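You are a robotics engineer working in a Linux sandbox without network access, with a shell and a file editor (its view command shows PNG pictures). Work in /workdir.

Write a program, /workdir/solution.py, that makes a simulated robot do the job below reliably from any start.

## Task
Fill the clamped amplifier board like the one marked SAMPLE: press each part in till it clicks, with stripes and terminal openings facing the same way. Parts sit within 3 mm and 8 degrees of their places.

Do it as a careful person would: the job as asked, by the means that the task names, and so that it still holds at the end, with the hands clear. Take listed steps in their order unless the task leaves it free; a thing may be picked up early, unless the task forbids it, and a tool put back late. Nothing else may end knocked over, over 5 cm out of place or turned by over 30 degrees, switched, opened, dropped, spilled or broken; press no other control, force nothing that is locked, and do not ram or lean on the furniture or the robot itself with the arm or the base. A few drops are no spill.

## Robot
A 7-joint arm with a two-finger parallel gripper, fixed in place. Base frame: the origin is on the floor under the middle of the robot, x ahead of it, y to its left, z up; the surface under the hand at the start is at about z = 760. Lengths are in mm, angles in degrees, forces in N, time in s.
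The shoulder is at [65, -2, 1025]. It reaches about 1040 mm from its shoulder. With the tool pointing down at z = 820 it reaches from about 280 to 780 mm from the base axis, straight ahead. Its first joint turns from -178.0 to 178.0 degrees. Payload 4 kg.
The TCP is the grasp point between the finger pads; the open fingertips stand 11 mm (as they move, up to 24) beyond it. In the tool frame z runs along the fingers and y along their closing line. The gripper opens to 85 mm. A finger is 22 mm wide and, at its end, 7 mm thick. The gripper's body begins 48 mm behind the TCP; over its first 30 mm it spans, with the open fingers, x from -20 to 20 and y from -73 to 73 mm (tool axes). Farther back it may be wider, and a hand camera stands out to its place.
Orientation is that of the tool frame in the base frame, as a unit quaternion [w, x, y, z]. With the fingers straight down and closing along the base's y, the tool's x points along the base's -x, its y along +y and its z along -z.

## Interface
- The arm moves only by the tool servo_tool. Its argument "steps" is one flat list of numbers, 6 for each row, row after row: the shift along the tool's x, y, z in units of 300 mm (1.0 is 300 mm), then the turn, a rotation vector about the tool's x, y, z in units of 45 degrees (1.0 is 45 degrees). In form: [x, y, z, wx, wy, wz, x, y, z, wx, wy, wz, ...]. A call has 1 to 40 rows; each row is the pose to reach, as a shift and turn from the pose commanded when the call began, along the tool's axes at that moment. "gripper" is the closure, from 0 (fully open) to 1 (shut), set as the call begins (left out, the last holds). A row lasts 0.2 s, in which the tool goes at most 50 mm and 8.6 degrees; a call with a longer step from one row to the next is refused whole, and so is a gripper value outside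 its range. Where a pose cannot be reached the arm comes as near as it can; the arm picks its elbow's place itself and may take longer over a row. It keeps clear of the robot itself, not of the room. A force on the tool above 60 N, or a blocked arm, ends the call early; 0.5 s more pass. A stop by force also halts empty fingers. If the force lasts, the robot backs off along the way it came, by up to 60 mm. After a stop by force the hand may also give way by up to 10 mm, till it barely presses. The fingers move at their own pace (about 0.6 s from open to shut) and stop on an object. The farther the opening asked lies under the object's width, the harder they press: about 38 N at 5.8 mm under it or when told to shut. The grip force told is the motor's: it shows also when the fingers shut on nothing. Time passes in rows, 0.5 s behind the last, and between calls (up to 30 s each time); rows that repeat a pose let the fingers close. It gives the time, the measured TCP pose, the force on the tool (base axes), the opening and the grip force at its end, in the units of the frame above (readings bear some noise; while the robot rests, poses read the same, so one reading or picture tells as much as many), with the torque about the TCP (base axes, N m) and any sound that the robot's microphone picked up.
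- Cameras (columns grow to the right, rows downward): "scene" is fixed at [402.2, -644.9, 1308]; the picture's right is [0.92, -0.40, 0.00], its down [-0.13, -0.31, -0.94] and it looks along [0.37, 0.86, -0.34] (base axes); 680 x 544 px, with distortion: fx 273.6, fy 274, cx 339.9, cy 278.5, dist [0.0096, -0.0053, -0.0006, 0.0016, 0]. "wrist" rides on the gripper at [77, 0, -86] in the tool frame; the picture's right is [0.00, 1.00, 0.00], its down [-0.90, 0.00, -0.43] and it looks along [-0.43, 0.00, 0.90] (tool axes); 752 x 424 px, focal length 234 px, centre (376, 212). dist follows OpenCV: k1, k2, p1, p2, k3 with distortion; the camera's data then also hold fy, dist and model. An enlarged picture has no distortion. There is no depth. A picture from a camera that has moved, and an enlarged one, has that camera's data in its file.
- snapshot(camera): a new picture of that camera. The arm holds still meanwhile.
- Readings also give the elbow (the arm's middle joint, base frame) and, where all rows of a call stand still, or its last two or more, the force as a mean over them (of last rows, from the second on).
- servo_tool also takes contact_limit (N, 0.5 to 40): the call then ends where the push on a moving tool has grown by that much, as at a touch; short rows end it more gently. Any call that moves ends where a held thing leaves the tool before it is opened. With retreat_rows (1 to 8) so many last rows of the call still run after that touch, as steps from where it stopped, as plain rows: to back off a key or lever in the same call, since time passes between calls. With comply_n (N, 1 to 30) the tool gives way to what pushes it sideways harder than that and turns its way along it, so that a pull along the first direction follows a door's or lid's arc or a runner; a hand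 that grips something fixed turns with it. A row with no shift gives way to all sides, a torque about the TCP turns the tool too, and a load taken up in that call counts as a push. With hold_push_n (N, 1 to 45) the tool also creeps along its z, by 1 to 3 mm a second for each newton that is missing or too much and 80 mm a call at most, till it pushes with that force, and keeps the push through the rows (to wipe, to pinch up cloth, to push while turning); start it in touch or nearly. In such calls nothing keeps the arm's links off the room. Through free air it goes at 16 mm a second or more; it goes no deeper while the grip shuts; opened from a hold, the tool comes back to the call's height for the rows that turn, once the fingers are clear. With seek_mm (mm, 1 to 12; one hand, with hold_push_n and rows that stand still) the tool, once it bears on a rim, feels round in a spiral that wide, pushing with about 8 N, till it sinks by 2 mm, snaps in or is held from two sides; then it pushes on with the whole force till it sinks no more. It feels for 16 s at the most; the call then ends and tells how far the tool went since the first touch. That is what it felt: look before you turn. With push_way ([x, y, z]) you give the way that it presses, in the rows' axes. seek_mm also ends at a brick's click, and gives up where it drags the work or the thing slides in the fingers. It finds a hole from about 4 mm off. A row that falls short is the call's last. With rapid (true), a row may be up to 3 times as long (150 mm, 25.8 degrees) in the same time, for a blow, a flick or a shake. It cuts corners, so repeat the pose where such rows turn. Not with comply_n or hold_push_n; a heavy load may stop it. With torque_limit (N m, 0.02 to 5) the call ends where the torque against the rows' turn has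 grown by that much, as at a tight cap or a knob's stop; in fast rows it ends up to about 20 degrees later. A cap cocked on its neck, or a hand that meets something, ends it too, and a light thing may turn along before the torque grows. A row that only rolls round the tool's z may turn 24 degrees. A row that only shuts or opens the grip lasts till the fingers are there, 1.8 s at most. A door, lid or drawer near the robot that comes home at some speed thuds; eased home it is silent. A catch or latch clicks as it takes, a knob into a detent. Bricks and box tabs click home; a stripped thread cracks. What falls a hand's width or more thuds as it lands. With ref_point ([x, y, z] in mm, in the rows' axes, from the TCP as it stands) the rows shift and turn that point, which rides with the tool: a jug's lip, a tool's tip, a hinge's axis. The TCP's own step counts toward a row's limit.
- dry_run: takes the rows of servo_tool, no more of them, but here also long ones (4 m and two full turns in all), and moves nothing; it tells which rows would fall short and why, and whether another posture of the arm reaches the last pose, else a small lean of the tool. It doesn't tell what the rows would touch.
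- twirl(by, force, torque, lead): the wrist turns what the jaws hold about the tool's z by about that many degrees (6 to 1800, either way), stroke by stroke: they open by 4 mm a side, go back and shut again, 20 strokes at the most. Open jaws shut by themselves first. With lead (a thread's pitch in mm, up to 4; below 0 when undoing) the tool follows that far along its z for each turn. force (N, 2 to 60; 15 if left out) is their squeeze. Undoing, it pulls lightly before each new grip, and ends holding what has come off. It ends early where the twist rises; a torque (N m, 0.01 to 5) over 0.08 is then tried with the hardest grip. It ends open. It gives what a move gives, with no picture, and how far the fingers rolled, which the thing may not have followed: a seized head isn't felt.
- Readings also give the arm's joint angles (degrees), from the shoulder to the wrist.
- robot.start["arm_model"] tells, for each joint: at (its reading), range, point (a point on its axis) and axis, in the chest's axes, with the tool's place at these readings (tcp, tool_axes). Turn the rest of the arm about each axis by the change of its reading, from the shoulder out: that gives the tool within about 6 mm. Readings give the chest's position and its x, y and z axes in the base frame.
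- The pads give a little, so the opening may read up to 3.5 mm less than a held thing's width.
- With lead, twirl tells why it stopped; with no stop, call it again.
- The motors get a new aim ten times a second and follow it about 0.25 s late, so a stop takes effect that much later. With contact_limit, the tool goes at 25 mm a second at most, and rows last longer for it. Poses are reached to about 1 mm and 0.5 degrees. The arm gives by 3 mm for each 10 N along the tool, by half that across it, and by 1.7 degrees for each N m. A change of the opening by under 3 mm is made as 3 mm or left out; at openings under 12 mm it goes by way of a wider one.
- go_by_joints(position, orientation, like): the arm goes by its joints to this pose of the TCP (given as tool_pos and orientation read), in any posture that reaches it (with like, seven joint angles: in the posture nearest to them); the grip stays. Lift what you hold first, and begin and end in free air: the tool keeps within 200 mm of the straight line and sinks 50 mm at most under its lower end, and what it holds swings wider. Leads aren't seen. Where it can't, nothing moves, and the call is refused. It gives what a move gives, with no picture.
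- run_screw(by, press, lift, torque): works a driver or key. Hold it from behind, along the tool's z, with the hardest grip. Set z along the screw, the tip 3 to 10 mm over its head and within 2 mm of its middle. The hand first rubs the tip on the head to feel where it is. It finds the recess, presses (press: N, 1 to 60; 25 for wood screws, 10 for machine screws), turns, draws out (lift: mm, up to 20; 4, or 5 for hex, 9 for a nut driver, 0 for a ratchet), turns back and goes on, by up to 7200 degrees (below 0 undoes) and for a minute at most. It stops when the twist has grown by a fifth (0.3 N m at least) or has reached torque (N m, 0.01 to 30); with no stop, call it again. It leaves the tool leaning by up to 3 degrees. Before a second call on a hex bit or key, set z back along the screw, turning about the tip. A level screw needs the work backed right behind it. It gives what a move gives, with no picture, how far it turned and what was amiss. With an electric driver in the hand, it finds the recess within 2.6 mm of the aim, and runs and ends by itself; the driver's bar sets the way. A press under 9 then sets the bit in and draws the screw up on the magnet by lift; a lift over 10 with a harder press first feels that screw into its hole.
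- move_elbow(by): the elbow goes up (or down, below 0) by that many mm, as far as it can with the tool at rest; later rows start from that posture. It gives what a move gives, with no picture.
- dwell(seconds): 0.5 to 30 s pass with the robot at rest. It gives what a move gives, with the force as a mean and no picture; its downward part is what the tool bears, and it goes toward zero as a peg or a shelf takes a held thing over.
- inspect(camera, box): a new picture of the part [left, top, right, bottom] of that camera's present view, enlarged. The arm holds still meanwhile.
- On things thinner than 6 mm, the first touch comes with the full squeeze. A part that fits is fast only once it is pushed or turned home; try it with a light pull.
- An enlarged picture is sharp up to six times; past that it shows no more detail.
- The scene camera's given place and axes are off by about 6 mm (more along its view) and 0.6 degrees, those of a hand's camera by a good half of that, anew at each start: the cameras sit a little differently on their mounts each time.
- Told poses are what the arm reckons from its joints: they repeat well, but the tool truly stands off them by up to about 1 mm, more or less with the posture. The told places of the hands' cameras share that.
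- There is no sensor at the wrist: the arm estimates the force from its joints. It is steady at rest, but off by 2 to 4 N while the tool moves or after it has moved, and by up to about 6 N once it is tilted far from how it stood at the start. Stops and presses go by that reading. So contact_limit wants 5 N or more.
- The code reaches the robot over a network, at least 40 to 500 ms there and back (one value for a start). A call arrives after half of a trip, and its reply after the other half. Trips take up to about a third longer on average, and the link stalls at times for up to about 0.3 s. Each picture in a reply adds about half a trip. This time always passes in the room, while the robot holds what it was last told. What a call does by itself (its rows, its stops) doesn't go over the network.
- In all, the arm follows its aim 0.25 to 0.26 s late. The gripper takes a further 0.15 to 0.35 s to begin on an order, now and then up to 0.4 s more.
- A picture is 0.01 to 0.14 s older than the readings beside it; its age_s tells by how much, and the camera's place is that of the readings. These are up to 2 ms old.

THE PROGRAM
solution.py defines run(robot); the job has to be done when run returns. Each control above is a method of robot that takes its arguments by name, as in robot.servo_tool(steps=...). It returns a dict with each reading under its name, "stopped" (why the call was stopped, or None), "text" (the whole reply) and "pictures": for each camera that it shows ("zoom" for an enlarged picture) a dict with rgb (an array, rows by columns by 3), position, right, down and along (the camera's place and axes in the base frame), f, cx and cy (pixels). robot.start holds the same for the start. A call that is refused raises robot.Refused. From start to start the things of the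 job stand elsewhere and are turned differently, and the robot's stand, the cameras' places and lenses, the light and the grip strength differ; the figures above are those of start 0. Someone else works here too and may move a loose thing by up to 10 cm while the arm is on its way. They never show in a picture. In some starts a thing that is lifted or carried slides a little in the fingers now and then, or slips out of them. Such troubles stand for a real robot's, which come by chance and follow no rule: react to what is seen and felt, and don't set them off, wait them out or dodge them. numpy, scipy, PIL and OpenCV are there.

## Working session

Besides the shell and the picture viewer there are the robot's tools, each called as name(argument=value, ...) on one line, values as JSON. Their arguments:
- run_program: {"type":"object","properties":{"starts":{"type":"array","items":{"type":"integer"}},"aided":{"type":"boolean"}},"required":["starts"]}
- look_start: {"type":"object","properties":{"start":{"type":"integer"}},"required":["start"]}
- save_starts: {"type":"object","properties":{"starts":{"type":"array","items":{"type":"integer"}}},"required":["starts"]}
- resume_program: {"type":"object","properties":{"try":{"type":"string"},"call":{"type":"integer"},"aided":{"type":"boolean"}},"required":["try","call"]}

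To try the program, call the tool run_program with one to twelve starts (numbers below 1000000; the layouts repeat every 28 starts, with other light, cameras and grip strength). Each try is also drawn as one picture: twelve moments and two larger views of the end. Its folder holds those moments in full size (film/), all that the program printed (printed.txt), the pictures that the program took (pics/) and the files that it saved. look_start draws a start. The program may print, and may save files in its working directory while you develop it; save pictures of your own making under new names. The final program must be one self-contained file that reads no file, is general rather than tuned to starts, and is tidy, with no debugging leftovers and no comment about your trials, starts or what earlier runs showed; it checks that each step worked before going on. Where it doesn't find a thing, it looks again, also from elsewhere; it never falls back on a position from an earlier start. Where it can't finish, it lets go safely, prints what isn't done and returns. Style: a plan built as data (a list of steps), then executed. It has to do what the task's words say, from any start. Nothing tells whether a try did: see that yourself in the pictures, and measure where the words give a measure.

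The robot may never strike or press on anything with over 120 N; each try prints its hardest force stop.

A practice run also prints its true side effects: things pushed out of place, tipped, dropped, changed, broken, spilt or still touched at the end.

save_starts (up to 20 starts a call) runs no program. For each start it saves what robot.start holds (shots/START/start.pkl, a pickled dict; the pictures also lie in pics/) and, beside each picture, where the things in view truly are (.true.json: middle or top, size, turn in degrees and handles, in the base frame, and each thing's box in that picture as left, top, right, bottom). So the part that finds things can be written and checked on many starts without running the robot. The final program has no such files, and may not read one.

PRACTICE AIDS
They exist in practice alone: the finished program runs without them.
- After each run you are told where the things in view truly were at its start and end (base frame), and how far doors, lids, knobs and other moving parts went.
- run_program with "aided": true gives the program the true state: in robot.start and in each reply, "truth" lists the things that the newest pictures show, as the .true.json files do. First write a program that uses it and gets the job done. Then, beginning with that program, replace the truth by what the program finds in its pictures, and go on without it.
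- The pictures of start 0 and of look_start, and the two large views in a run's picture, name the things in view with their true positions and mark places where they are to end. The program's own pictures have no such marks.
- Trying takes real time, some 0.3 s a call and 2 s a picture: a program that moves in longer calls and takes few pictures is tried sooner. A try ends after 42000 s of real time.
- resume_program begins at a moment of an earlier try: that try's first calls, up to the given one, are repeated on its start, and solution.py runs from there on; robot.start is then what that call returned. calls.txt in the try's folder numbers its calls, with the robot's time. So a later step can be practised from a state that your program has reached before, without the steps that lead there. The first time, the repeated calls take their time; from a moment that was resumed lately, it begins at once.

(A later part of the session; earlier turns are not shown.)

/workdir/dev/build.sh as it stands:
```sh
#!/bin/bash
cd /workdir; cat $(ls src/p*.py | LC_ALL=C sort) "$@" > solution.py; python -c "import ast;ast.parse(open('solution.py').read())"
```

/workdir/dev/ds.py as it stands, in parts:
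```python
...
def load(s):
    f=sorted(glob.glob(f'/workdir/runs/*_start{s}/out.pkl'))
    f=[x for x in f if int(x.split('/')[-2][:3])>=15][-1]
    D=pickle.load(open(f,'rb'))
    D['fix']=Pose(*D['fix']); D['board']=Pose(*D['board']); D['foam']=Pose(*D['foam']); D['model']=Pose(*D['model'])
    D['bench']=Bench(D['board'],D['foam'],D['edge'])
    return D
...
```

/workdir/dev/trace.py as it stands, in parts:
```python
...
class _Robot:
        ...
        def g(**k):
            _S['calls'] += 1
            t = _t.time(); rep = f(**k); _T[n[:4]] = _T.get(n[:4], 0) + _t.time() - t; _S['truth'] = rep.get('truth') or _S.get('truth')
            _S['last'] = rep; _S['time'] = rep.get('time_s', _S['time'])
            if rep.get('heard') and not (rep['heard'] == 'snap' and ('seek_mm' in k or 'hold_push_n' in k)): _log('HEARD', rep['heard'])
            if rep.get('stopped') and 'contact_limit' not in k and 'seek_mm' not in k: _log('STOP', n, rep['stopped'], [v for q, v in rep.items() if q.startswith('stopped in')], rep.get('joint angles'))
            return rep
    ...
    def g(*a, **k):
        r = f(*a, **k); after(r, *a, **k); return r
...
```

run_program(starts=[42,112,115,116,117,118,139], aided=true)

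```text
start 42: the program ran to its end; ended at 3458 s after 1521 calls; force stops 0; side effects: none; picture: runs/032_start42/film.png
truly, at the start (base frame, mm): red plug fuse middle [436.0, 415.0, 763.0], turned -35.0 degrees; blue plug fuse middle [346.0, 426.0, 769.0], turned -65.0 degrees; yellow film capacitor middle [656.0, 390.0, 765.0], turned -29.0 degrees; yellow film capacitor middle [604.0, 145.0, 765.0], turned -51.0 degrees; grey terminal block middle [508.0, 199.0, 766.0], turned 5.0 degrees; grey terminal block middle [546.0, 155.0, 766.0], turned -28.0 degrees; orange relay middle [427.0, 308.0, 768.0], turned 68.0 degrees; orange relay middle [554.0, 204.0, 768.0], turned 111.0 degrees; copper choke middle [717.0, 225.0, 769.0], turned 17.0 degrees; copper choke middle [591.0, 478.0, 769.0], turned 55.0 degrees; slim green capacitor middle [482.0, 239.0, 766.0], turned -39.0 degrees; slim green capacitor middle [407.0, 356.0, 766.0], turned -84.0 degrees; slim purple capacitor middle [492.0, 332.0, 782.0], turned 130.0 degrees; slim purple capacitor middle [731.0, 298.0, 766.0], turned -46.0 degrees; heat sink middle [692.0, 357.0, 772.0], turned 131.0 degrees; large black capacitor middle [489.0, 468.0, 772.0], turned -137.0 degrees
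truly, at the end (base frame, mm): red plug fuse middle [319.0, 607.0, 786.0], turned -44.0 degrees; blue plug fuse middle [339.0, 587.0, 786.0], turned 135.0 degrees; yellow film capacitor middle [445.0, 481.0, 788.0], turned -44.0 degrees; yellow film capacitor middle [427.0, 499.0, 788.0], turned 135.0 degrees; grey terminal block middle [290.0, 575.0, 788.0], turned -45.0 degrees; grey terminal block middle [367.0, 499.0, 788.0], turned -45.0 degrees; orange relay middle [316.0, 550.0, 788.0], turned -45.0 degrees; orange relay middle [341.0, 524.0, 788.0], turned -45.0 degrees; copper choke middle [450.0, 536.0, 789.0], turned 133.0 degrees; copper choke middle [472.0, 514.0, 789.0], turned 133.0 degrees; slim green capacitor middle [358.0, 568.0, 790.0], turned -45.0 degrees; slim green capacitor middle [409.0, 517.0, 790.0], turned -45.0 degrees; slim purple capacitor middle [392.0, 534.0, 790.0], turned -42.0 degrees; slim purple capacitor middle [375.0, 551.0, 790.0], turned -46.0 degrees; heat sink middle [416.0, 569.0, 795.0], turned -45.0 degrees; large black capacitor middle [382.0, 604.0, 798.0], turned -44.0 degrees
fit L2: the arm was stopped on its way: stopped in row 21: the held thing left the tool; the commanded pose is now the measured one
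fit L2: the choke is no longer where it was
fit C6: the purple capacitor is stuck in the foam
fit L2: the choke has something in the fingers' way
fit L2: the choke has something in the fingers' way
fit L2: the choke does not sit still in the fingers
all parts have clicked in
END fitted 19 real s 4182 {'serv': 2892, 'snap': 6, 'insp': 352, 'move': 36} troubles 6 MB 796 cpu 441 [ 0.3 -0.6 -0.2  0.   0.  -0.2]

start 112: the program ran to its end; ended at 3224 s after 1203 calls; force stops 0; side effects: none; picture: runs/032_start112/film.png
truly, at the start (base frame, mm): red plug fuse middle [477.0, 108.0, 763.0], turned 71.0 degrees; blue plug fuse middle [560.0, 38.0, 763.0], turned -37.0 degrees; yellow film capacitor middle [570.0, 2.0, 765.0], turned -20.0 degrees; yellow film capacitor middle [624.0, 283.0, 765.0], turned 42.0 degrees; grey terminal block middle [576.0, 326.0, 766.0], turned 21.0 degrees; grey terminal block middle [517.0, 58.0, 766.0], turned 167.0 degrees; orange relay middle [692.0, 70.0, 768.0], turned -157.0 degrees; orange relay middle [765.0, 136.0, 768.0], turned 28.0 degrees; copper choke middle [783.0, 66.0, 769.0], turned 125.0 degrees; copper choke middle [391.0, 221.0, 769.0], turned -158.0 degrees; slim green capacitor middle [452.0, 203.0, 766.0], turned 113.0 degrees; slim green capacitor middle [693.0, -37.0, 766.0], turned -77.0 degrees; slim purple capacitor middle [726.0, 180.0, 766.0], turned 111.0 degrees; slim purple capacitor middle [428.0, 195.0, 766.0], turned -45.0 degrees; heat sink middle [627.0, -25.0, 771.0], turned 90.0 degrees; large black capacitor middle [699.0, 247.0, 773.0], turned 52.0 degrees
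truly, at the end (base frame, mm): red plug fuse middle [355.0, 430.0, 786.0], turned -45.0 degrees; blue plug fuse middle [375.0, 410.0, 786.0], turned -45.0 degrees; yellow film capacitor middle [462.0, 323.0, 788.0], turned -45.0 degrees; yellow film capacitor middle [481.0, 304.0, 788.0], turned -45.0 degrees; grey terminal block middle [326.0, 398.0, 788.0], turned -45.0 degrees; grey terminal block middle [402.0, 322.0, 788.0], turned -45.0 degrees; orange relay middle [377.0, 347.0, 788.0], turned -45.0 degrees; orange relay middle [351.0, 373.0, 788.0], turned -45.0 degrees; copper choke middle [485.0, 359.0, 789.0], turned -44.0 degrees; copper choke middle [508.0, 337.0, 789.0], turned 135.0 degrees; slim green capacitor middle [445.0, 340.0, 790.0], turned -44.0 degrees; slim green capacitor middle [394.0, 391.0, 790.0], turned -45.0 degrees; slim purple capacitor middle [428.0, 357.0, 790.0], turned -44.0 degrees; slim purple capacitor middle [411.0, 374.0, 790.0], turned -45.0 degrees; heat sink middle [452.0, 393.0, 795.0], turned 135.0 degrees; large black capacitor middle [417.0, 427.0, 798.0], turned -46.0 degrees
fit J1: the terminal block is no longer where it was
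fit K2: the relay does not sit still in the fingers
all parts have clicked in
END fitted 19 real s 3747 {'serv': 2673, 'snap': 1, 'insp': 308, 'move': 70, 'go_b': 4} troubles 2 MB 647 cpu 269 [-0.4 -0.1  0.   0.  -0.  -0.1]

start 115: the program ran to its end; ended at 3198 s after 1250 calls; force stops 0; side effects: none; picture: runs/032_start115/film.png
truly, at the start (base frame, mm): red plug fuse middle [675.0, 53.0, 763.0], turned 88.0 degrees; blue plug fuse middle [740.0, 68.0, 763.0], turned 88.0 degrees; yellow film capacitor middle [635.0, 19.0, 765.0], turned 116.0 degrees; yellow film capacitor middle [827.0, 130.0, 765.0], turned 119.0 degrees; grey terminal block middle [597.0, 63.0, 766.0], turned 150.0 degrees; grey terminal block middle [514.0, 177.0, 766.0], turned -51.0 degrees; orange relay middle [767.0, 110.0, 768.0], turned -46.0 degrees; orange relay middle [490.0, 226.0, 779.0], turned 71.0 degrees; copper choke middle [548.0, 92.0, 769.0], turned -53.0 degrees; slim green capacitor middle [547.0, 297.0, 766.0], turned 122.0 degrees; slim purple capacitor middle [583.0, 279.0, 782.0], turned 137.0 degrees; slim purple capacitor middle [745.0, -15.0, 766.0], turned -21.0 degrees; heat sink middle [787.0, 19.0, 771.0], turned 156.0 degrees; large black capacitor middle [456.0, 269.0, 777.0], turned -144.0 degrees; large black capacitor middle [846.0, 86.0, 772.0], turned -133.0 degrees; ribbed silver knob middle [584.0, 229.0, 780.0], turned 62.0 degrees
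truly, at the end (base frame, mm): red plug fuse middle [390.0, 465.0, 786.0], turned -45.0 degrees; blue plug fuse middle [410.0, 446.0, 786.0], turned -45.0 degrees; yellow film capacitor middle [498.0, 358.0, 788.0], turned -45.0 degrees; grey terminal block middle [361.0, 434.0, 788.0], turned -45.0 degrees; grey terminal block middle [438.0, 357.0, 788.0], turned -44.0 degrees; orange relay middle [387.0, 408.0, 788.0], turned 135.0 degrees; orange relay middle [412.0, 383.0, 788.0], turned 135.0 degrees; copper choke middle [520.0, 395.0, 789.0], turned 136.0 degrees; copper choke middle [543.0, 372.0, 789.0], turned 135.0 degrees; slim green capacitor middle [429.0, 427.0, 790.0], turned -45.0 degrees; slim purple capacitor middle [446.0, 410.0, 790.0], turned -45.0 degrees; heat sink middle [487.0, 428.0, 795.0], turned 135.0 degrees; large black capacitor middle [452.0, 463.0, 798.0], turned -45.0 degrees; large black capacitor middle [424.0, 491.0, 798.0], turned -44.0 degrees; sample amplifier board middle [243.0, 560.0, 789.0], turned -41.0 degrees; blue memory stick middle [483.0, 538.0, 764.0], turned 25.0 degrees
fit C8: the arm was stopped on its way: stopped in row 17: the held thing left the tool; the commanded pose is now the measured one
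fit HS1: the heat sink does not sit still in the fingers
fit C4: the arm was stopped on its way: stopped in row 11: the held thing left the tool; the commanded pose is now the measured one
fit F1: the arm was stopped on its way: stopped in row 18: the held thing left the tool; the commanded pose is now the measured one
all parts have clicked in
END fitted 19 real s 3480 {'serv': 2780, 'snap': 1, 'insp': 291, 'move': 41} troubles 4 MB 655 cpu 266 [ 0.1 -0.6 -0.2  0.  -0.  -0.3]

start 116: the program ran to its end; ended at 2727 s after 1216 calls; force stops 0; side effects: none; picture: runs/032_start116/film.png
truly, at the start (base frame, mm): red plug fuse middle [632.0, 123.0, 763.0], turned 46.0 degrees; blue plug fuse middle [501.0, 148.0, 763.0], turned 123.0 degrees; yellow film capacitor middle [535.0, 116.0, 765.0], turned -161.0 degrees; yellow film capacitor middle [424.0, 209.0, 765.0], turned -74.0 degrees; grey terminal block middle [439.0, 251.0, 766.0], turned -106.0 degrees; grey terminal block middle [681.0, 95.0, 766.0], turned -98.0 degrees; orange relay middle [465.0, 171.0, 768.0], turned 156.0 degrees; orange relay middle [440.0, 339.0, 768.0], turned -73.0 degrees; copper choke middle [653.0, 322.0, 769.0], turned 154.0 degrees; copper choke middle [479.0, 266.0, 781.0], turned -131.0 degrees; slim green capacitor middle [378.0, 286.0, 766.0], turned 163.0 degrees; slim green capacitor middle [681.0, 179.0, 766.0], turned -158.0 degrees; slim purple capacitor middle [613.0, 71.0, 766.0], turned -36.0 degrees; slim purple capacitor middle [606.0, 376.0, 766.0], turned 13.0 degrees; heat sink middle [730.0, 237.0, 771.0], turned -39.0 degrees; large black capacitor middle [539.0, 383.0, 789.0], turned -45.0 degrees
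truly, at the end (base frame, mm): red plug fuse middle [319.0, 536.0, 786.0], turned -45.0 degrees; blue plug fuse middle [339.0, 516.0, 786.0], turned -45.0 degrees; yellow film capacitor middle [427.0, 429.0, 788.0], turned -45.0 degrees; yellow film capacitor middle [445.0, 410.0, 788.0], turned -45.0 degrees; grey terminal block middle [367.0, 428.0, 788.0], turned -45.0 degrees; grey terminal block middle [290.0, 504.0, 788.0], turned -45.0 degrees; orange relay middle [316.0, 479.0, 788.0], turned -45.0 degrees; orange relay middle [341.0, 453.0, 788.0], turned -45.0 degrees; copper choke middle [450.0, 465.0, 789.0], turned 135.0 degrees; copper choke middle [472.0, 443.0, 789.0], turned 132.0 degrees; slim green capacitor middle [358.0, 498.0, 790.0], turned -45.0 degrees; slim green capacitor middle [409.0, 446.0, 790.0], turned -45.0 degrees; slim purple capacitor middle [375.0, 480.0, 790.0], turned -47.0 degrees; slim purple capacitor middle [392.0, 463.0, 790.0], turned -45.0 degrees; heat sink middle [416.0, 499.0, 795.0], turned -45.0 degrees; large black capacitor middle [382.0, 533.0, 798.0], turned -45.0 degrees
fit HS1: the arm was stopped on its way: stopped in row 15: the held thing left the tool; the commanded pose is now the measured one
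fit L1: the arm was stopped on its way: stopped in row 25: the held thing left the tool; the commanded pose is now the measured one
fit C1: the arm was stopped on its way: stopped in row 24: the held thing left the tool; the commanded pose is now the measured one
all parts have clicked in
END fitted 19 real s 3390 {'serv': 2431, 'snap': 2, 'insp': 214, 'move': 54} troubles 3 MB 653 cpu 287 [ 0.1  0.4 -0.1  0.  -0.1 -0.2]

start 117: the program ran to its end; ended at 2501 s after 982 calls; force stops 0; side effects: none; picture: runs/032_start117/film.png
truly, at the start (base frame, mm): red plug fuse middle [565.0, 157.0, 763.0], turned -66.0 degrees; blue plug fuse middle [609.0, 108.0, 763.0], turned 72.0 degrees; yellow film capacitor middle [750.0, 113.0, 765.0], turned -116.0 degrees; yellow film capacitor middle [675.0, 249.0, 779.0], turned -134.0 degrees; grey terminal block middle [858.0, 164.0, 766.0], turned -140.0 degrees; grey terminal block middle [631.0, 418.0, 766.0], turned -73.0 degrees; orange relay middle [545.0, 212.0, 768.0], turned -125.0 degrees; orange relay middle [468.0, 238.0, 768.0], turned -22.0 degrees; copper choke middle [665.0, 380.0, 769.0], turned 38.0 degrees; copper choke middle [743.0, 38.0, 769.0], turned -108.0 degrees; slim green capacitor middle [505.0, 270.0, 766.0], turned 21.0 degrees; slim green capacitor middle [685.0, 130.0, 782.0], turned 45.0 degrees; slim purple capacitor middle [693.0, 57.0, 766.0], turned 145.0 degrees; slim purple capacitor middle [713.0, 340.0, 766.0], turned 26.0 degrees; heat sink middle [548.0, 314.0, 776.0], turned -139.0 degrees; large black capacitor middle [474.0, 314.0, 777.0], turned -174.0 degrees
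truly, at the end (base frame, mm): red plug fuse middle [425.0, 501.0, 786.0], turned 136.0 degrees; blue plug fuse middle [445.0, 481.0, 786.0], turned -45.0 degrees; yellow film capacitor middle [551.0, 375.0, 787.0], turned 135.0 degrees; grey terminal block middle [397.0, 469.0, 788.0], turned -45.0 degrees; grey terminal block middle [473.0, 393.0, 788.0], turned -45.0 degrees; orange relay middle [447.0, 418.0, 788.0], turned -45.0 degrees; orange relay middle [422.0, 444.0, 788.0], turned -45.0 degrees; copper choke middle [578.0, 408.0, 789.0], turned 136.0 degrees; copper choke middle [556.0, 430.0, 789.0], turned -47.0 degrees; slim green capacitor middle [464.0, 462.0, 790.0], turned -46.0 degrees; slim green capacitor middle [515.0, 411.0, 790.0], turned -47.0 degrees; slim purple capacitor middle [481.0, 445.0, 790.0], turned -45.0 degrees; slim purple capacitor middle [498.0, 428.0, 790.0], turned -45.0 degrees; heat sink middle [522.0, 463.0, 795.0], turned -45.0 degrees; large black capacitor middle [488.0, 498.0, 798.0], turned -45.0 degrees; large black capacitor middle [459.0, 526.0, 798.0], turned -44.0 degrees
fit L1: the choke is no longer where it was
all parts have clicked in
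END fitted 19 real s 3138 {'serv': 2142, 'snap': 1, 'insp': 218, 'move': 61} troubles 1 MB 594 cpu 246 [-0.5  0.2 -0.2  0.  -0.1 -0.2]

start 118: the program ran to its end; ended at 3224 s after 1346 calls; force stops 0; side effects: none; picture: runs/032_start118/film.png
truly, at the start (base frame, mm): red plug fuse middle [747.0, 135.0, 763.0], turned -39.0 degrees; blue plug fuse middle [657.0, 146.0, 763.0], turned -109.0 degrees; yellow film capacitor middle [435.0, 332.0, 765.0], turned -116.0 degrees; yellow film capacitor middle [496.0, 173.0, 765.0], turned -46.0 degrees; grey terminal block middle [340.0, 321.0, 766.0], turned -75.0 degrees; grey terminal block middle [714.0, 98.0, 766.0], turned 143.0 degrees; orange relay middle [526.0, 246.0, 780.0], turned -135.0 degrees; orange relay middle [421.0, 226.0, 768.0], turned 82.0 degrees; copper choke middle [508.0, 278.0, 780.0], turned 71.0 degrees; copper choke middle [693.0, 178.0, 769.0], turned -66.0 degrees; slim green capacitor middle [535.0, 159.0, 766.0], turned 78.0 degrees; slim green capacitor middle [459.0, 197.0, 766.0], turned -114.0 degrees; slim purple capacitor middle [497.0, 479.0, 766.0], turned -63.0 degrees; slim purple capacitor middle [628.0, 96.0, 766.0], turned -59.0 degrees; heat sink middle [729.0, 219.0, 771.0], turned -123.0 degrees; large black capacitor middle [517.0, 412.0, 772.0], turned 135.0 degrees
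truly, at the end (base frame, mm): red plug fuse middle [319.0, 536.0, 786.0], turned -45.0 degrees; blue plug fuse middle [339.0, 516.0, 786.0], turned -45.0 degrees; yellow film capacitor middle [445.0, 410.0, 788.0], turned 135.0 degrees; yellow film capacitor middle [427.0, 429.0, 788.0], turned -44.0 degrees; grey terminal block middle [290.0, 504.0, 788.0], turned -45.0 degrees; grey terminal block middle [367.0, 428.0, 788.0], turned -45.0 degrees; orange relay middle [341.0, 453.0, 788.0], turned 135.0 degrees; orange relay middle [316.0, 479.0, 788.0], turned -45.0 degrees; copper choke middle [472.0, 443.0, 789.0], turned 133.0 degrees; copper choke middle [450.0, 465.0, 789.0], turned 137.0 degrees; slim green capacitor middle [409.0, 446.0, 790.0], turned -45.0 degrees; slim green capacitor middle [358.0, 497.0, 790.0], turned -48.0 degrees; slim purple capacitor middle [392.0, 463.0, 790.0], turned -48.0 degrees; slim purple capacitor middle [375.0, 480.0, 790.0], turned -45.0 degrees; heat sink middle [416.0, 499.0, 795.0], turned 135.0 degrees; large black capacitor middle [382.0, 533.0, 798.0], turned -45.0 degrees
fit C3: the arm was stopped on its way: stopped in row 20: the held thing left the tool; the commanded pose is now the measured one
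fit C8: the arm was stopped on its way: stopped in row 16: the held thing left the tool; the commanded pose is now the measured one
fit C2: the arm was stopped on its way: stopped in row 7: the held thing left the tool; the commanded pose is now the measured one
fit K2: the relay is stuck in the foam
fit L2: the choke does not find its holes
all parts have clicked in
END fitted 19 real s 4195 {'serv': 3001, 'snap': 1, 'insp': 270, 'move': 45} troubles 5 MB 555 cpu 305 [-0.5 -0.3 -0.2  0.   0.  -0.3]

start 139: the program ran to its end; ended at 2848 s after 1094 calls; force stops 0; side effects: none; picture: runs/032_start139/film.png
truly, at the start (base frame, mm): red plug fuse middle [790.0, 212.0, 763.0], turned 94.0 degrees; blue plug fuse middle [538.0, 167.0, 763.0], turned -31.0 degrees; yellow film capacitor middle [586.0, 186.0, 769.0], turned -50.0 degrees; yellow film capacitor middle [706.0, 281.0, 779.0], turned 140.0 degrees; grey terminal block middle [438.0, 265.0, 766.0], turned -52.0 degrees; grey terminal block middle [540.0, 369.0, 766.0], turned -149.0 degrees; orange relay middle [470.0, 328.0, 773.0], turned 141.0 degrees; orange relay middle [566.0, 398.0, 768.0], turned 81.0 degrees; copper choke middle [633.0, 100.0, 769.0], turned -33.0 degrees; copper choke middle [693.0, 54.0, 769.0], turned 155.0 degrees; slim green capacitor middle [781.0, 267.0, 766.0], turned -5.0 degrees; slim green capacitor middle [731.0, 189.0, 766.0], turned -74.0 degrees; slim purple capacitor middle [405.0, 339.0, 766.0], turned -159.0 degrees; slim purple capacitor middle [705.0, 148.0, 766.0], turned 72.0 degrees; heat sink middle [777.0, 137.0, 771.0], turned -134.0 degrees; large black capacitor middle [584.0, 284.0, 788.0], turned 31.0 degrees
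truly, at the end (base frame, mm): red plug fuse middle [390.0, 536.0, 786.0], turned -45.0 degrees; blue plug fuse middle [410.0, 516.0, 786.0], turned -45.0 degrees; yellow film capacitor middle [516.0, 410.0, 788.0], turned -45.0 degrees; grey terminal block middle [361.0, 504.0, 788.0], turned -45.0 degrees; grey terminal block middle [438.0, 428.0, 788.0], turned -45.0 degrees; orange relay middle [387.0, 479.0, 788.0], turned -45.0 degrees; orange relay middle [412.0, 453.0, 788.0], turned -45.0 degrees; copper choke middle [543.0, 443.0, 789.0], turned -45.0 degrees; copper choke middle [520.0, 465.0, 789.0], turned 135.0 degrees; slim green capacitor middle [429.0, 497.0, 790.0], turned -43.0 degrees; slim purple capacitor middle [446.0, 480.0, 790.0], turned -43.0 degrees; slim purple capacitor middle [463.0, 463.0, 790.0], turned -44.0 degrees; heat sink middle [487.0, 499.0, 795.0], turned 135.0 degrees; large black capacitor middle [452.0, 533.0, 798.0], turned -45.0 degrees; large black capacitor middle [424.0, 562.0, 798.0], turned -43.0 degrees; ribbed silver knob middle [461.0, 404.0, 801.0], turned -150.0 degrees
fit C4: the pins of the green capacitor do not find the slot
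fit C8: the film capacitor is stuck in the foam
all parts have clicked in
END fitted 19 real s 3331 {'serv': 2777, 'snap': 1, 'insp': 244, 'move': 26, 'go_b': 7} troubles 2 MB 587 cpu 258 [ 0.4 -0.1 -0.1  0.  -0.  -0.2]
```

```bash
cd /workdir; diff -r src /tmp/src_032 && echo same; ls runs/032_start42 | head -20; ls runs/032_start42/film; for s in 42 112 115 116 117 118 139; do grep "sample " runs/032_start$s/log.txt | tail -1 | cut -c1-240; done
```

```text
same
calls.txt
clutter1305.npz
clutter1335.npz
clutter1387.npz
clutter1405.npz
clutter142.npz
clutter728.npz
clutter856.npz
film
film.png
log.txt
pics
printed.txt
shots0.jpg
shots1.jpg
shots2.jpg
shots3.jpg
shots4.jpg
shots5.jpg
shots6.jpg
00_0s.png
01_58s.png
02_171s.png
03_287s.png
04_562s.png
05_870s.png
06_1200s.png
07_1487s.png
08_2060s.png
09_2535s.png
10_3283s.png
11_3458s.png
[1520 3454s] sample  C1:l5/33 L1:c8 K1:r7 C7:f7 VOL:k7 C3:g6/32 C5:p7/36 J1:t6/7 J2:t7/7 C4:g6/26 K2:r9 BASS:k7 HS1:h7 C8:f7 C2:l6/34 F2:b6/85 F1:r4/77 C6:p7/24 L2:c7 fitted 19 clicks 19
[1202 3220s] sample  HS1:h7 C1:l5/26 L1:c8 C3:g6/34 J1:t5/9 L2:c7 C7:f7 C2:l6/31 K1:r7 C5:p6/36 J2:t7/6 VOL:k7 K2:r8 BASS:k6 C6:p6/27 C8:f6 C4:g5/30 F2:b5/75 F1:r3/86 fitted 19 clicks 19
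[1249 3195s] sample  VOL:k6 C1:l6/28 K1:r8 C7:f7 C8:f5 L1:c6 HS1:h6 C5:p7/33 J1:t6/5 J2:t6/6 L2:c5 BASS:k5 C3:g7/34 C4:g6/24 C2:l7/35 F2:b7/91 F1:r4/91 K2:r9 C6:p6/21 fitted 19 clicks 19
[1215 2724s] sample  VOL:k7 K1:r8 C7:f7 C5:p7/32 C8:f6 C3:g7/33 C4:g6/27 J1:t5/7 J2:t6/8 HS1:h7 C6:p6/22 BASS:k7 L1:c8 C1:l5/25 K2:r9 F2:b6/81 F1:r4/71 C2:l7/38 L2:c7 fitted 19 clicks 19
[981 2498s] sample  VOL:k6 L1:c5 K1:r8 J1:t7/11 C5:p6/34 BASS:k5 C3:g6/35 C7:f6 J2:t6/6 K2:r8 C6:p5/30 C1:l7/29 L2:c4 C2:l6/34 HS1:h6 F2:b7/91 F1:r4/117 C8:f4 C4:g6/25 fitted 19 clicks 19
[1345 3221s] sample  K1:r7 C3:g6/29 VOL:k7 C5:p6/34 L1:c8 C7:f8 J1:t6/5 J2:t7/8 HS1:h7 C6:p7/25 C4:g6/23 BASS:k7 C1:l5/28 C8:f7 C2:l6/32 F2:b6/77 F1:r4/76 K2:r8 L2:c8 fitted 19 clicks 19
[1093 2844s] sample  VOL:k7 HS1:h6 BASS:k5 C1:l6/27 L1:c7 L2:c6 C5:p7/33 J1:t7/10 C6:p6/26 C3:g7/38 C4:g6/29 K1:r8 C7:f7 K2:r9 J2:t6/7 F2:b6/90 F1:r3/94 C8:f6 C2:l7/28 fitted 19 clicks 19
```

View /workdir/runs/032_start42/film.png

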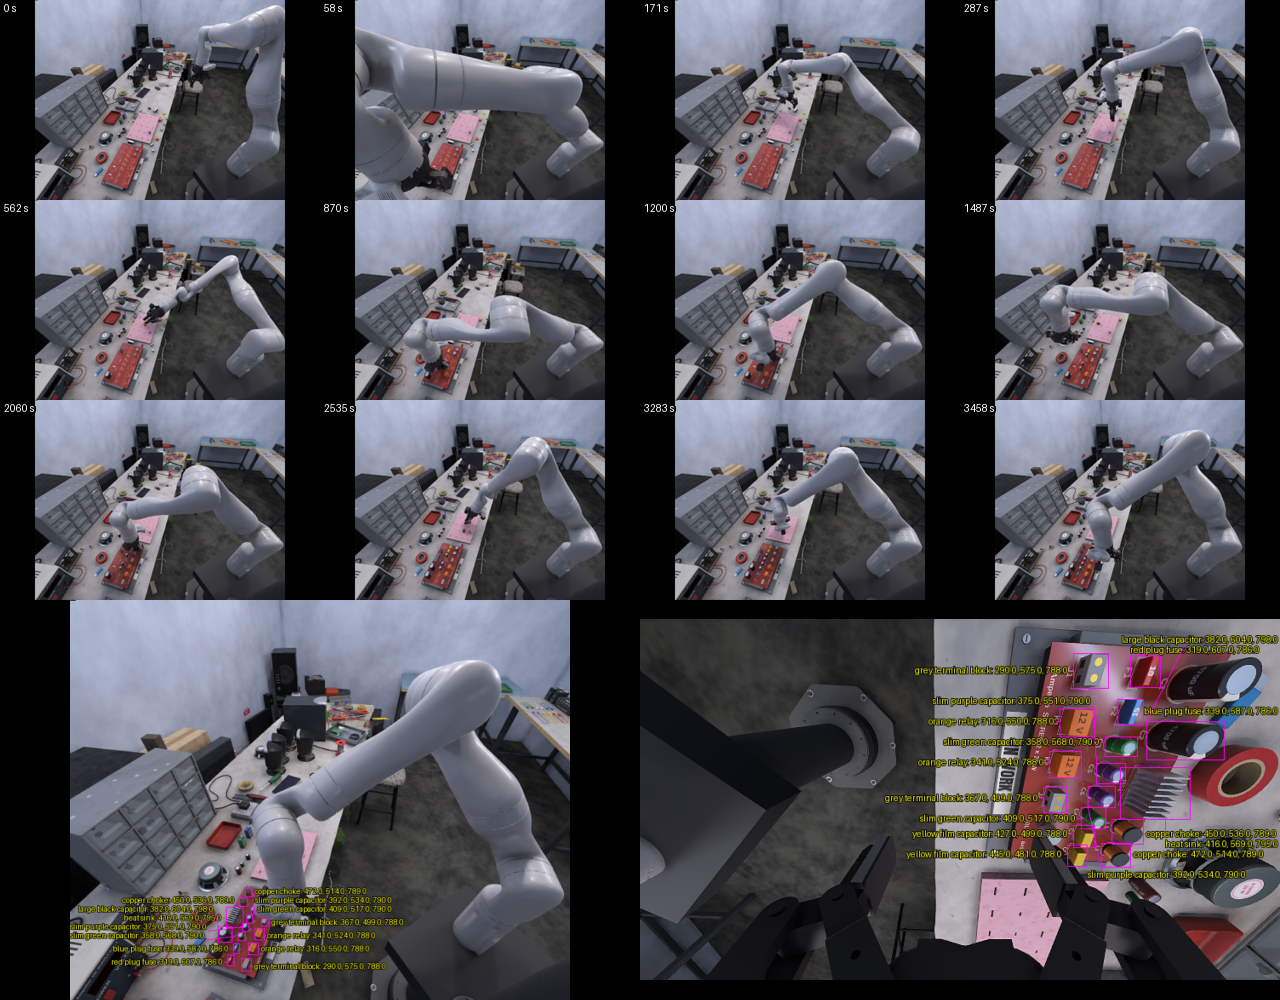

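```bash
cd /workdir; dev/build.sh; cp solution.py /tmp/final_v1.py; tail -5 solution.py; grep -n "open(\|pickle\|truth\|import" solution.py; grep -n "#" solution.py | grep -v "# -----"; free -m; python -c "print([(n,n%28) for n in (1025,2091,3074,4056)])"
```

```text
        print("not done, still empty: " + ", ".join(empty))
    if job.arm.clicks < len(job.fitted):
        print(f"not done: {len(job.fitted) - job.arm.clicks} of the fitted parts did not click")
    elif not empty:
        print("all parts have clicked in")
9:from contextlib import suppress
10:from functools import cache, cached_property, partial
11:from itertools import islice, product
13:import cv2
14:import numpy as np
15:from scipy import ndimage
16:from scipy.optimize import least_squares
17:from scipy.spatial import cKDTree
18:from scipy.spatial.transform import Rotation
184:MOUNT = Pose([76.8, 0, -85.9], about(Y, -25.5) @ about(Z, 90))  # the camera's usual pose in the tool frame
1659:CLEARANCES = [(4.0, 6), (3.0, 3), (2.0, 2), (1.5, 1), (1.5, 0)]  # play of each jaw, berth round other things
1660:SKIM, HEADROOM = 0.8, 5.0  # least gap under the fingers, and under the rest of the hand
2190:        self.mishaps = (Trouble, robot.Refused, ValueError, IndexError)  # a fit that finds nothing raises the last two
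               total        used        free      shared  buff/cache   available
Mem:            3984         360        3658          13         178        3623
Swap:              0           0           0
[(1025, 17), (2091, 19), (3074, 22), (4056, 24)]
```

run_program(starts=[1025,2091,3074,4056])

```text
start 1025: the program ran to its end; ended at 2632 s after 1199 calls; force stops 0; side effects: none; picture: runs/033_start1025/film.png
truly, at the start (base frame, mm): red plug fuse middle [412.0, 181.0, 763.0], turned 7.0 degrees; blue plug fuse middle [513.0, 217.0, 777.0], turned -45.0 degrees; yellow film capacitor middle [476.0, 168.0, 779.0], turned -135.0 degrees; yellow film capacitor middle [434.0, 146.0, 765.0], turned -148.0 degrees; grey terminal block middle [780.0, 115.0, 766.0], turned 99.0 degrees; grey terminal block middle [655.0, 145.0, 779.0], turned -135.0 degrees; orange relay middle [448.0, 209.0, 768.0], turned 141.0 degrees; orange relay middle [542.0, 360.0, 768.0], turned 165.0 degrees; copper choke middle [620.0, 115.0, 781.0], turned -135.0 degrees; copper choke middle [751.0, -12.0, 769.0], turned -141.0 degrees; slim green capacitor middle [675.0, 245.0, 766.0], turned -66.0 degrees; slim green capacitor middle [642.0, 86.0, 781.0], turned -140.0 degrees; slim purple capacitor middle [591.0, -30.0, 766.0], turned -93.0 degrees; slim purple capacitor middle [708.0, 84.0, 766.0], turned 14.0 degrees; heat sink middle [663.0, -38.0, 771.0], turned 20.0 degrees; large black capacitor middle [549.0, 37.0, 772.0], turned -13.0 degrees
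truly, at the end (base frame, mm): red plug fuse middle [355.0, 430.0, 786.0], turned -45.0 degrees; blue plug fuse middle [375.0, 410.0, 786.0], turned -45.0 degrees; yellow film capacitor middle [462.0, 323.0, 788.0], turned -45.0 degrees; yellow film capacitor middle [481.0, 304.0, 788.0], turned 134.0 degrees; grey terminal block middle [326.0, 398.0, 788.0], turned -45.0 degrees; grey terminal block middle [402.0, 322.0, 788.0], turned -45.0 degrees; orange relay middle [377.0, 347.0, 788.0], turned -45.0 degrees; orange relay middle [351.0, 373.0, 788.0], turned -45.0 degrees; copper choke middle [508.0, 337.0, 789.0], turned 135.0 degrees; copper choke middle [485.0, 359.0, 789.0], turned -47.0 degrees; slim green capacitor middle [394.0, 391.0, 790.0], turned -45.0 degrees; slim green capacitor middle [445.0, 340.0, 790.0], turned -45.0 degrees; slim purple capacitor middle [411.0, 374.0, 790.0], turned -45.0 degrees; slim purple capacitor middle [428.0, 357.0, 790.0], turned -45.0 degrees; heat sink middle [452.0, 393.0, 795.0], turned -45.0 degrees; large black capacitor middle [389.0, 456.0, 798.0], turned -45.0 degrees
fit C7: the film capacitor does not sit still in the fingers
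fit HS1: there is no room to take the heat sink
fit HS1: there is no room to take the heat sink
fit J2: the terminal block is stuck in the foam
fit L2: the arm was stopped on its way: stopped in row 39: the held thing left the tool; the commanded pose is now the measured one
fit L2: the arm was stopped on its way: stopped in row 12: the held thing left the tool; the commanded pose is now the measured one
all parts have clicked in

start 2091: the program ran to its end; ended at 2302 s after 998 calls; force stops 0; side effects: none; picture: runs/033_start2091/film.png
truly, at the start (base frame, mm): red plug fuse middle [513.0, 173.0, 763.0], turned -106.0 degrees; blue plug fuse middle [379.0, 253.0, 763.0], turned 164.0 degrees; yellow film capacitor middle [607.0, 230.0, 765.0], turned -140.0 degrees; yellow film capacitor middle [666.0, 267.0, 765.0], turned 21.0 degrees; grey terminal block middle [596.0, 383.0, 766.0], turned -35.0 degrees; grey terminal block middle [318.0, 350.0, 766.0], turned 103.0 degrees; orange relay middle [279.0, 402.0, 768.0], turned -33.0 degrees; orange relay middle [563.0, 162.0, 768.0], turned 179.0 degrees; copper choke middle [502.0, 420.0, 780.0], turned -45.0 degrees; copper choke middle [562.0, 415.0, 769.0], turned 174.0 degrees; slim green capacitor middle [440.0, 534.0, 766.0], turned 160.0 degrees; slim green capacitor middle [660.0, 320.0, 766.0], turned 126.0 degrees; slim purple capacitor middle [407.0, 393.0, 781.0], turned 146.0 degrees; slim purple capacitor middle [646.0, 282.0, 767.0], turned 121.0 degrees; heat sink middle [634.0, 179.0, 771.0], turned -157.0 degrees; large black capacitor middle [581.0, 340.0, 788.0], turned 140.0 degrees
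truly, at the end (base frame, mm): red plug fuse middle [249.0, 607.0, 786.0], turned -45.0 degrees; blue plug fuse middle [269.0, 587.0, 786.0], turned -45.0 degrees; yellow film capacitor middle [356.0, 499.0, 788.0], turned 135.0 degrees; yellow film capacitor middle [375.0, 481.0, 788.0], turned -45.0 degrees; grey terminal block middle [296.0, 499.0, 788.0], turned -45.0 degrees; grey terminal block middle [220.0, 575.0, 788.0], turned -45.0 degrees; orange relay middle [271.0, 524.0, 788.0], turned -45.0 degrees; orange relay middle [245.0, 549.0, 788.0], turned -45.0 degrees; copper choke middle [402.0, 513.0, 789.0], turned 135.0 degrees; copper choke middle [379.0, 536.0, 789.0], turned -45.0 degrees; slim green capacitor middle [339.0, 517.0, 790.0], turned -43.0 degrees; slim green capacitor middle [288.0, 568.0, 790.0], turned -44.0 degrees; slim purple capacitor middle [322.0, 534.0, 790.0], turned -43.0 degrees; slim purple capacitor middle [305.0, 551.0, 790.0], turned -42.0 degrees; heat sink middle [346.0, 569.0, 795.0], turned 135.0 degrees; large black capacitor middle [283.0, 632.0, 798.0], turned -45.0 degrees
read the sample: the sample is not to be seen
fit C4: the arm was stopped on its way: stopped in row 8: the held thing left the tool; the commanded pose is now the measured one
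fit C2: the arm was stopped on its way: stopped in row 1: the held thing left the tool; the commanded pose is now the measured one
all parts have clicked in

start 3074: the program ran to its end; ended at 2740 s after 1177 calls; force stops 0; side effects: none; picture: runs/033_start3074/film.png
truly, at the start (base frame, mm): red plug fuse middle [788.0, 187.0, 763.0], turned 137.0 degrees; blue plug fuse middle [841.0, 101.0, 763.0], turned -35.0 degrees; yellow film capacitor middle [559.0, 88.0, 765.0], turned 43.0 degrees; yellow film capacitor middle [611.0, 7.0, 765.0], turned 121.0 degrees; grey terminal block middle [704.0, 45.0, 766.0], turned 35.0 degrees; grey terminal block middle [811.0, 147.0, 766.0], turned -158.0 degrees; orange relay middle [719.0, 0.0, 768.0], turned 44.0 degrees; orange relay middle [463.0, 220.0, 768.0], turned 43.0 degrees; copper choke middle [741.0, 243.0, 769.0], turned 14.0 degrees; copper choke middle [441.0, 248.0, 769.0], turned -64.0 degrees; slim green capacitor middle [505.0, 177.0, 766.0], turned 99.0 degrees; slim green capacitor middle [729.0, 102.0, 766.0], turned -68.0 degrees; slim purple capacitor middle [666.0, -11.0, 766.0], turned 59.0 degrees; slim purple capacitor middle [535.0, 284.0, 766.0], turned -124.0 degrees; heat sink middle [667.0, 179.0, 787.0], turned -135.0 degrees; large black capacitor middle [607.0, 364.0, 772.0], turned -52.0 degrees
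truly, at the end (base frame, mm): red plug fuse middle [390.0, 465.0, 786.0], turned -45.0 degrees; blue plug fuse middle [410.0, 445.0, 786.0], turned -45.0 degrees; yellow film capacitor middle [516.0, 339.0, 788.0], turned -44.0 degrees; yellow film capacitor middle [498.0, 358.0, 788.0], turned -45.0 degrees; grey terminal block middle [361.0, 433.0, 788.0], turned -44.0 degrees; grey terminal block middle [438.0, 357.0, 788.0], turned -45.0 degrees; orange relay middle [387.0, 408.0, 788.0], turned -45.0 degrees; orange relay middle [412.0, 383.0, 788.0], turned -44.0 degrees; copper choke middle [543.0, 372.0, 789.0], turned 136.0 degrees; copper choke middle [520.0, 395.0, 789.0], turned -43.0 degrees; slim green capacitor middle [480.0, 375.0, 790.0], turned -46.0 degrees; slim green capacitor middle [429.0, 426.0, 790.0], turned -45.0 degrees; slim purple capacitor middle [446.0, 410.0, 790.0], turned -45.0 degrees; slim purple capacitor middle [463.0, 392.0, 790.0], turned -45.0 degrees; heat sink middle [487.0, 428.0, 795.0], turned 135.0 degrees; large black capacitor middle [453.0, 462.0, 798.0], turned -45.0 degrees
fit HS1: the heat sink is stuck in the foam
fit HS1: the heat sink is no longer where it was
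all parts have clicked in

start 4056: the program ran to its end; ended at 3842 s after 1546 calls; force stops 0; side effects: none; picture: runs/033_start4056/film.png
truly, at the start (base frame, mm): red plug fuse middle [706.0, 131.0, 763.0], turned 168.0 degrees; blue plug fuse middle [516.0, 435.0, 766.0], turned 51.0 degrees; yellow film capacitor middle [613.0, 64.0, 765.0], turned -104.0 degrees; yellow film capacitor middle [560.0, 114.0, 765.0], turned 141.0 degrees; grey terminal block middle [458.0, 214.0, 766.0], turned -23.0 degrees; grey terminal block middle [638.0, 129.0, 766.0], turned 53.0 degrees; orange relay middle [376.0, 295.0, 768.0], turned -5.0 degrees; orange relay middle [535.0, 243.0, 780.0], turned -19.0 degrees; copper choke middle [401.0, 339.0, 774.0], turned 52.0 degrees; copper choke middle [736.0, 189.0, 769.0], turned 73.0 degrees; slim green capacitor middle [428.0, 245.0, 766.0], turned -93.0 degrees; slim green capacitor middle [497.0, 390.0, 766.0], turned 24.0 degrees; slim purple capacitor middle [489.0, 172.0, 766.0], turned -38.0 degrees; slim purple capacitor middle [578.0, 405.0, 766.0], turned -44.0 degrees; heat sink middle [461.0, 355.0, 776.0], turned -137.0 degrees; large black capacitor middle [718.0, 262.0, 772.0], turned 46.0 degrees
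truly, at the end (base frame, mm): red plug fuse middle [319.0, 536.0, 786.0], turned -44.0 degrees; blue plug fuse middle [339.0, 516.0, 786.0], turned -45.0 degrees; yellow film capacitor middle [427.0, 429.0, 788.0], turned -45.0 degrees; yellow film capacitor middle [445.0, 410.0, 788.0], turned -45.0 degrees; grey terminal block middle [367.0, 428.0, 788.0], turned -44.0 degrees; grey terminal block middle [290.0, 504.0, 788.0], turned -45.0 degrees; orange relay middle [316.0, 479.0, 788.0], turned -45.0 degrees; orange relay middle [341.0, 453.0, 788.0], turned 135.0 degrees; copper choke middle [472.0, 443.0, 789.0], turned 138.0 degrees; copper choke middle [450.0, 465.0, 789.0], turned -43.0 degrees; slim green capacitor middle [358.0, 497.0, 790.0], turned -45.0 degrees; slim green capacitor middle [409.0, 446.0, 790.0], turned -45.0 degrees; slim purple capacitor middle [375.0, 480.0, 790.0], turned -45.0 degrees; slim purple capacitor middle [392.0, 463.0, 790.0], turned -44.0 degrees; heat sink middle [416.0, 499.0, 795.0], turned -45.0 degrees; large black capacitor middle [353.0, 562.0, 798.0], turned -45.0 degrees
fit J1: the terminal block does not come upright
fit J1: the terminal block does not come upright
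fit J2: the terminal block does not come upright
fit J2: the terminal block does not come upright
fit F2: the arm was stopped on its way: stopped in row 27: the held thing left the tool; the commanded pose is now the measured one
all parts have clicked in
```

```bash
cd /workdir; head -60 runs/033_start2091/calls.txt | awk '{printf "%s ", $0; if (NR%4==0) print ""}'; echo; ls runs/033_start2091/pics | head -60 | tr '\n' ' '; cat runs/033_start4056/printed.txt | head; cat dev/raw.py; cat dev/ds.py
```

```text
1 5.6 s servo_tool 2 5.6 s snapshot 3 10.7 s servo_tool 4 10.7 s inspect 
5 13.6 s servo_tool 6 13.6 s inspect 7 17.2 s servo_tool 8 17.3 s inspect 
9 20.9 s servo_tool 10 21.2 s inspect 11 24.2 s servo_tool 12 24.3 s inspect 
13 27.9 s servo_tool 14 28.1 s inspect 15 31.3 s servo_tool 16 31.4 s inspect 
17 33.6 s servo_tool 18 33.6 s inspect 19 42.2 s servo_tool 20 42.2 s inspect 
21 44.8 s servo_tool 22 44.9 s inspect 23 47.6 s servo_tool 24 47.7 s inspect 
25 51.4 s servo_tool 26 51.5 s inspect 27 57.1 s servo_tool 28 57.1 s inspect 
29 58.7 s servo_tool 30 64.8 s servo_tool 31 64.9 s inspect 32 67.2 s servo_tool 
33 67.3 s inspect 34 70.1 s servo_tool 35 70.2 s inspect 36 72.4 s servo_tool 
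37 72.5 s inspect 38 75.5 s servo_tool 39 75.5 s inspect 40 77.8 s servo_tool 
41 77.8 s inspect 42 83.1 s servo_tool 43 83.1 s inspect 44 85.4 s servo_tool 
45 85.4 s inspect 46 87.7 s servo_tool 47 87.7 s inspect 48 90.2 s servo_tool 
49 90.2 s inspect 50 92.6 s servo_tool 51 92.7 s inspect 52 95.1 s servo_tool 
53 95.2 s inspect 54 97.6 s servo_tool 55 97.7 s inspect 56 100.1 s servo_tool 
57 100.2 s inspect 58 102.4 s servo_tool 59 102.4 s inspect 60 104.7 s servo_tool 

000_scene.json 000_scene.png 000_wrist.json 000_wrist.png 003_wrist.json 003_wrist.png 006_zoom.json 006_zoom.png 008_zoom.json 008_zoom.png 011_zoom.json 011_zoom.png 013_zoom.json 013_zoom.png 016_zoom.json 016_zoom.png 018_zoom.json 018_zoom.png 021_zoom.json 021_zoom.png 023_zoom.json 023_zoom.png 026_zoom.json 026_zoom.png 028_zoom.json 028_zoom.png 031_zoom.json 031_zoom.png 033_zoom.json 033_zoom.png 036_zoom.json 036_zoom.png 040_zoom.json 040_zoom.png 042_zoom.json 042_zoom.png 045_zoom.json 045_zoom.png 047_zoom.json 047_zoom.png 050_zoom.json 050_zoom.png 052_zoom.json 052_zoom.png 055_zoom.json 055_zoom.png 057_zoom.json 057_zoom.png 059_zoom.json 059_zoom.png 062_zoom.json 062_zoom.png 064_zoom.json 064_zoom.png 066_zoom.json 066_zoom.png 069_zoom.json 069_zoom.png 071_zoom.json 071_zoom.png fit J1: the terminal block does not come upright
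fit J1: the terminal block does not come upright
fit J2: the terminal block does not come upright
fit J2: the terminal block does not come upright
fit F2: the arm was stopped on its way: stopped in row 27: the held thing left the tool; the commanded pose is now the measured one
all parts have clicked in
# usage: raw.py RUNDIR call call ... -> /tmp/g.jpg of the raw pictures at these inspect calls
import sys,glob,os,cv2,numpy as np
d=sorted(glob.glob(f'/workdir/runs/{sys.argv[1]}*'))[0]
calls=[int(l.split()[0]) for l in open(d+'/calls.txt') if l.strip().endswith('inspect')]
fs=sorted(glob.glob(d+'/pics/*_zoom.png'),key=lambda f:int(os.path.basename(f).split('_')[0]))
L=[]
for c in map(int,sys.argv[2:]):
    c=max(k for k in calls if k<=c); im=cv2.resize(cv2.imread(fs[calls.index(c)]),(466,263),interpolation=cv2.INTER_AREA); cv2.putText(im,str(c),(3,14),0,.5,(0,255,255),1); L.append(im)
L+=[0*L[0]]*(-len(L)%3); cv2.imwrite('/tmp/g.jpg',np.vstack([np.hstack(L[i:i+3]) for i in range(0,len(L),3)]))
exec(open('/workdir/dev/ld.py').read())
import os
def load(s):
    f=sorted(glob.glob(f'/workdir/runs/*_start{s}/out.pkl'))
    f=[x for x in f if int(x.split('/')[-2][:3])>=15][-1]
    D=pickle.load(open(f,'rb'))
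    D['fix']=Pose(*D['fix']); D['board']=Pose(*D['board']); D['foam']=Pose(*D['foam']); D['model']=Pose(*D['model'])
    D['bench']=Bench(D['board'],D['foam'],D['edge'])
    return D
def mkview(D,e,blocks=(),furn=True):
    told=Pose(*e['tool'])@MOUNT
    pic=dict(rgb=e['rgb'],position=told.p,right=told.R[:,0],down=told.R[:,1],along=told.R[:,2],f=e['f'],cx=e['centre'][0],cy=e['centre'][1])
    v=View(pic,D['fix'],D['balance']); b=D['bench']
    if e['target'] is None: return v
    return v.furnish([*b.blocks,*b.pots,*blocks,*hand_boxes(v.tool,85.)],e['target'])
def views(D,stage,**k): return [mkview(D,e,**k) for e in D['log'] if e['stage']==stage]
def tile(ims,cols,path,scale=1):
    h=max(i.shape[0] for i in ims); w=max(i.shape[1] for i in ims)
    ims=[np.pad(i,((0,h-i.shape[0]),(0,w-i.shape[1]),(0,0))) for i in ims]
    ims+= [np.zeros_like(ims[0])]*(-len(ims)%cols)
    im=np.vstack([np.hstack(ims[i:i+cols]) for i in range(0,len(ims),cols)])
    cv2.imwrite(path,cv2.resize(im,None,fx=scale,fy=scale,interpolation=cv2.INTER_AREA))
def bgr(v): return np.clip(v.rgb[...,::-1],0,255).astype('u1').copy()
```

```bash
cd /workdir; python dev/raw.py 033_start2091 20 22 24 26 28 31 33 35 37
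```

```text
(no output)
```

View /tmp/g.jpg

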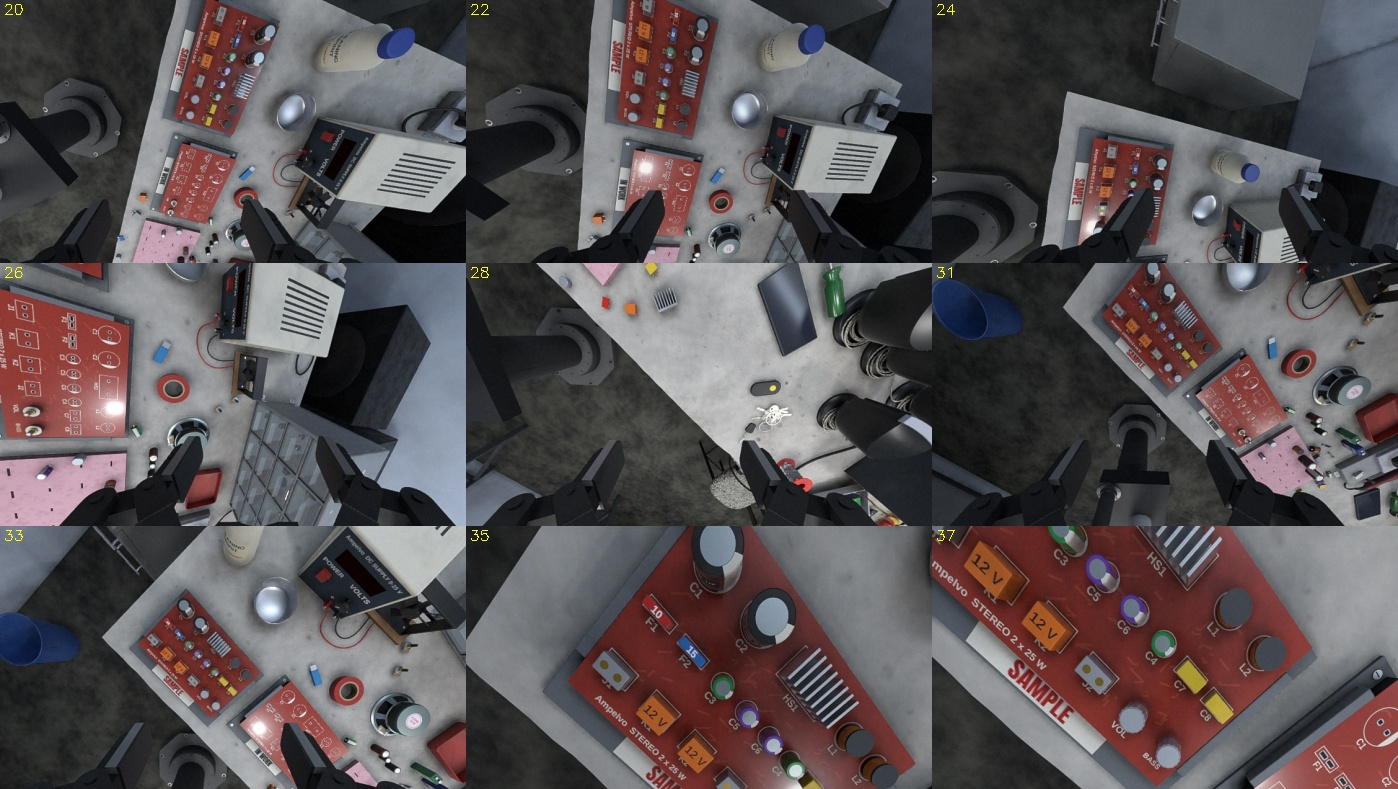

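```bash
cd /workdir; cat > dev/sheet.py <<'E'
# usage: sheet.py RUNDIR lo hi [step] [minf] -> /tmp/g.jpg of centre crops of the close pictures between these calls
import sys,glob,os,cv2,json,numpy as np
d=sorted(glob.glob(f'/workdir/runs/{sys.argv[1]}*'))[0]; lo,hi=map(int,sys.argv[2:4]); step=int((sys.argv+[1])[4]); minf=float((sys.argv+[700,700])[5])
calls=[int(l.split()[0]) for l in open(d+'/calls.txt') if l.strip().endswith('inspect')]
fs=sorted(glob.glob(d+'/pics/*_zoom.png'),key=lambda f:int(os.path.basename(f).split('_')[0]))
sel=[(c,f) for c,f in zip(calls,fs) if lo<=c<=hi and json.load(open(f[:-3]+'json'))['f']>minf][::step]
n=len(sel); cols=int(np.ceil(np.sqrt(n*1.5))); s=min(1400//cols,280); L=[]
for c,f in sel:
    im=cv2.imread(f); h,w=im.shape[:2]; im=cv2.resize(im[:,(w-h)//2:(w+h)//2],(s,s),interpolation=cv2.INTER_AREA); cv2.putText(im,str(c),(2,12),0,.42,(0,255,255),1); L.append(im)
L+=[0*L[0]]*(-len(L)%cols); cv2.imwrite('/tmp/g.jpg',np.vstack([np.hstack(L[i:i+cols]) for i in range(0,len(L),cols)])); print(n)
E
python dev/sheet.py 033_start4056 80 1546 3
```

```text
99
```

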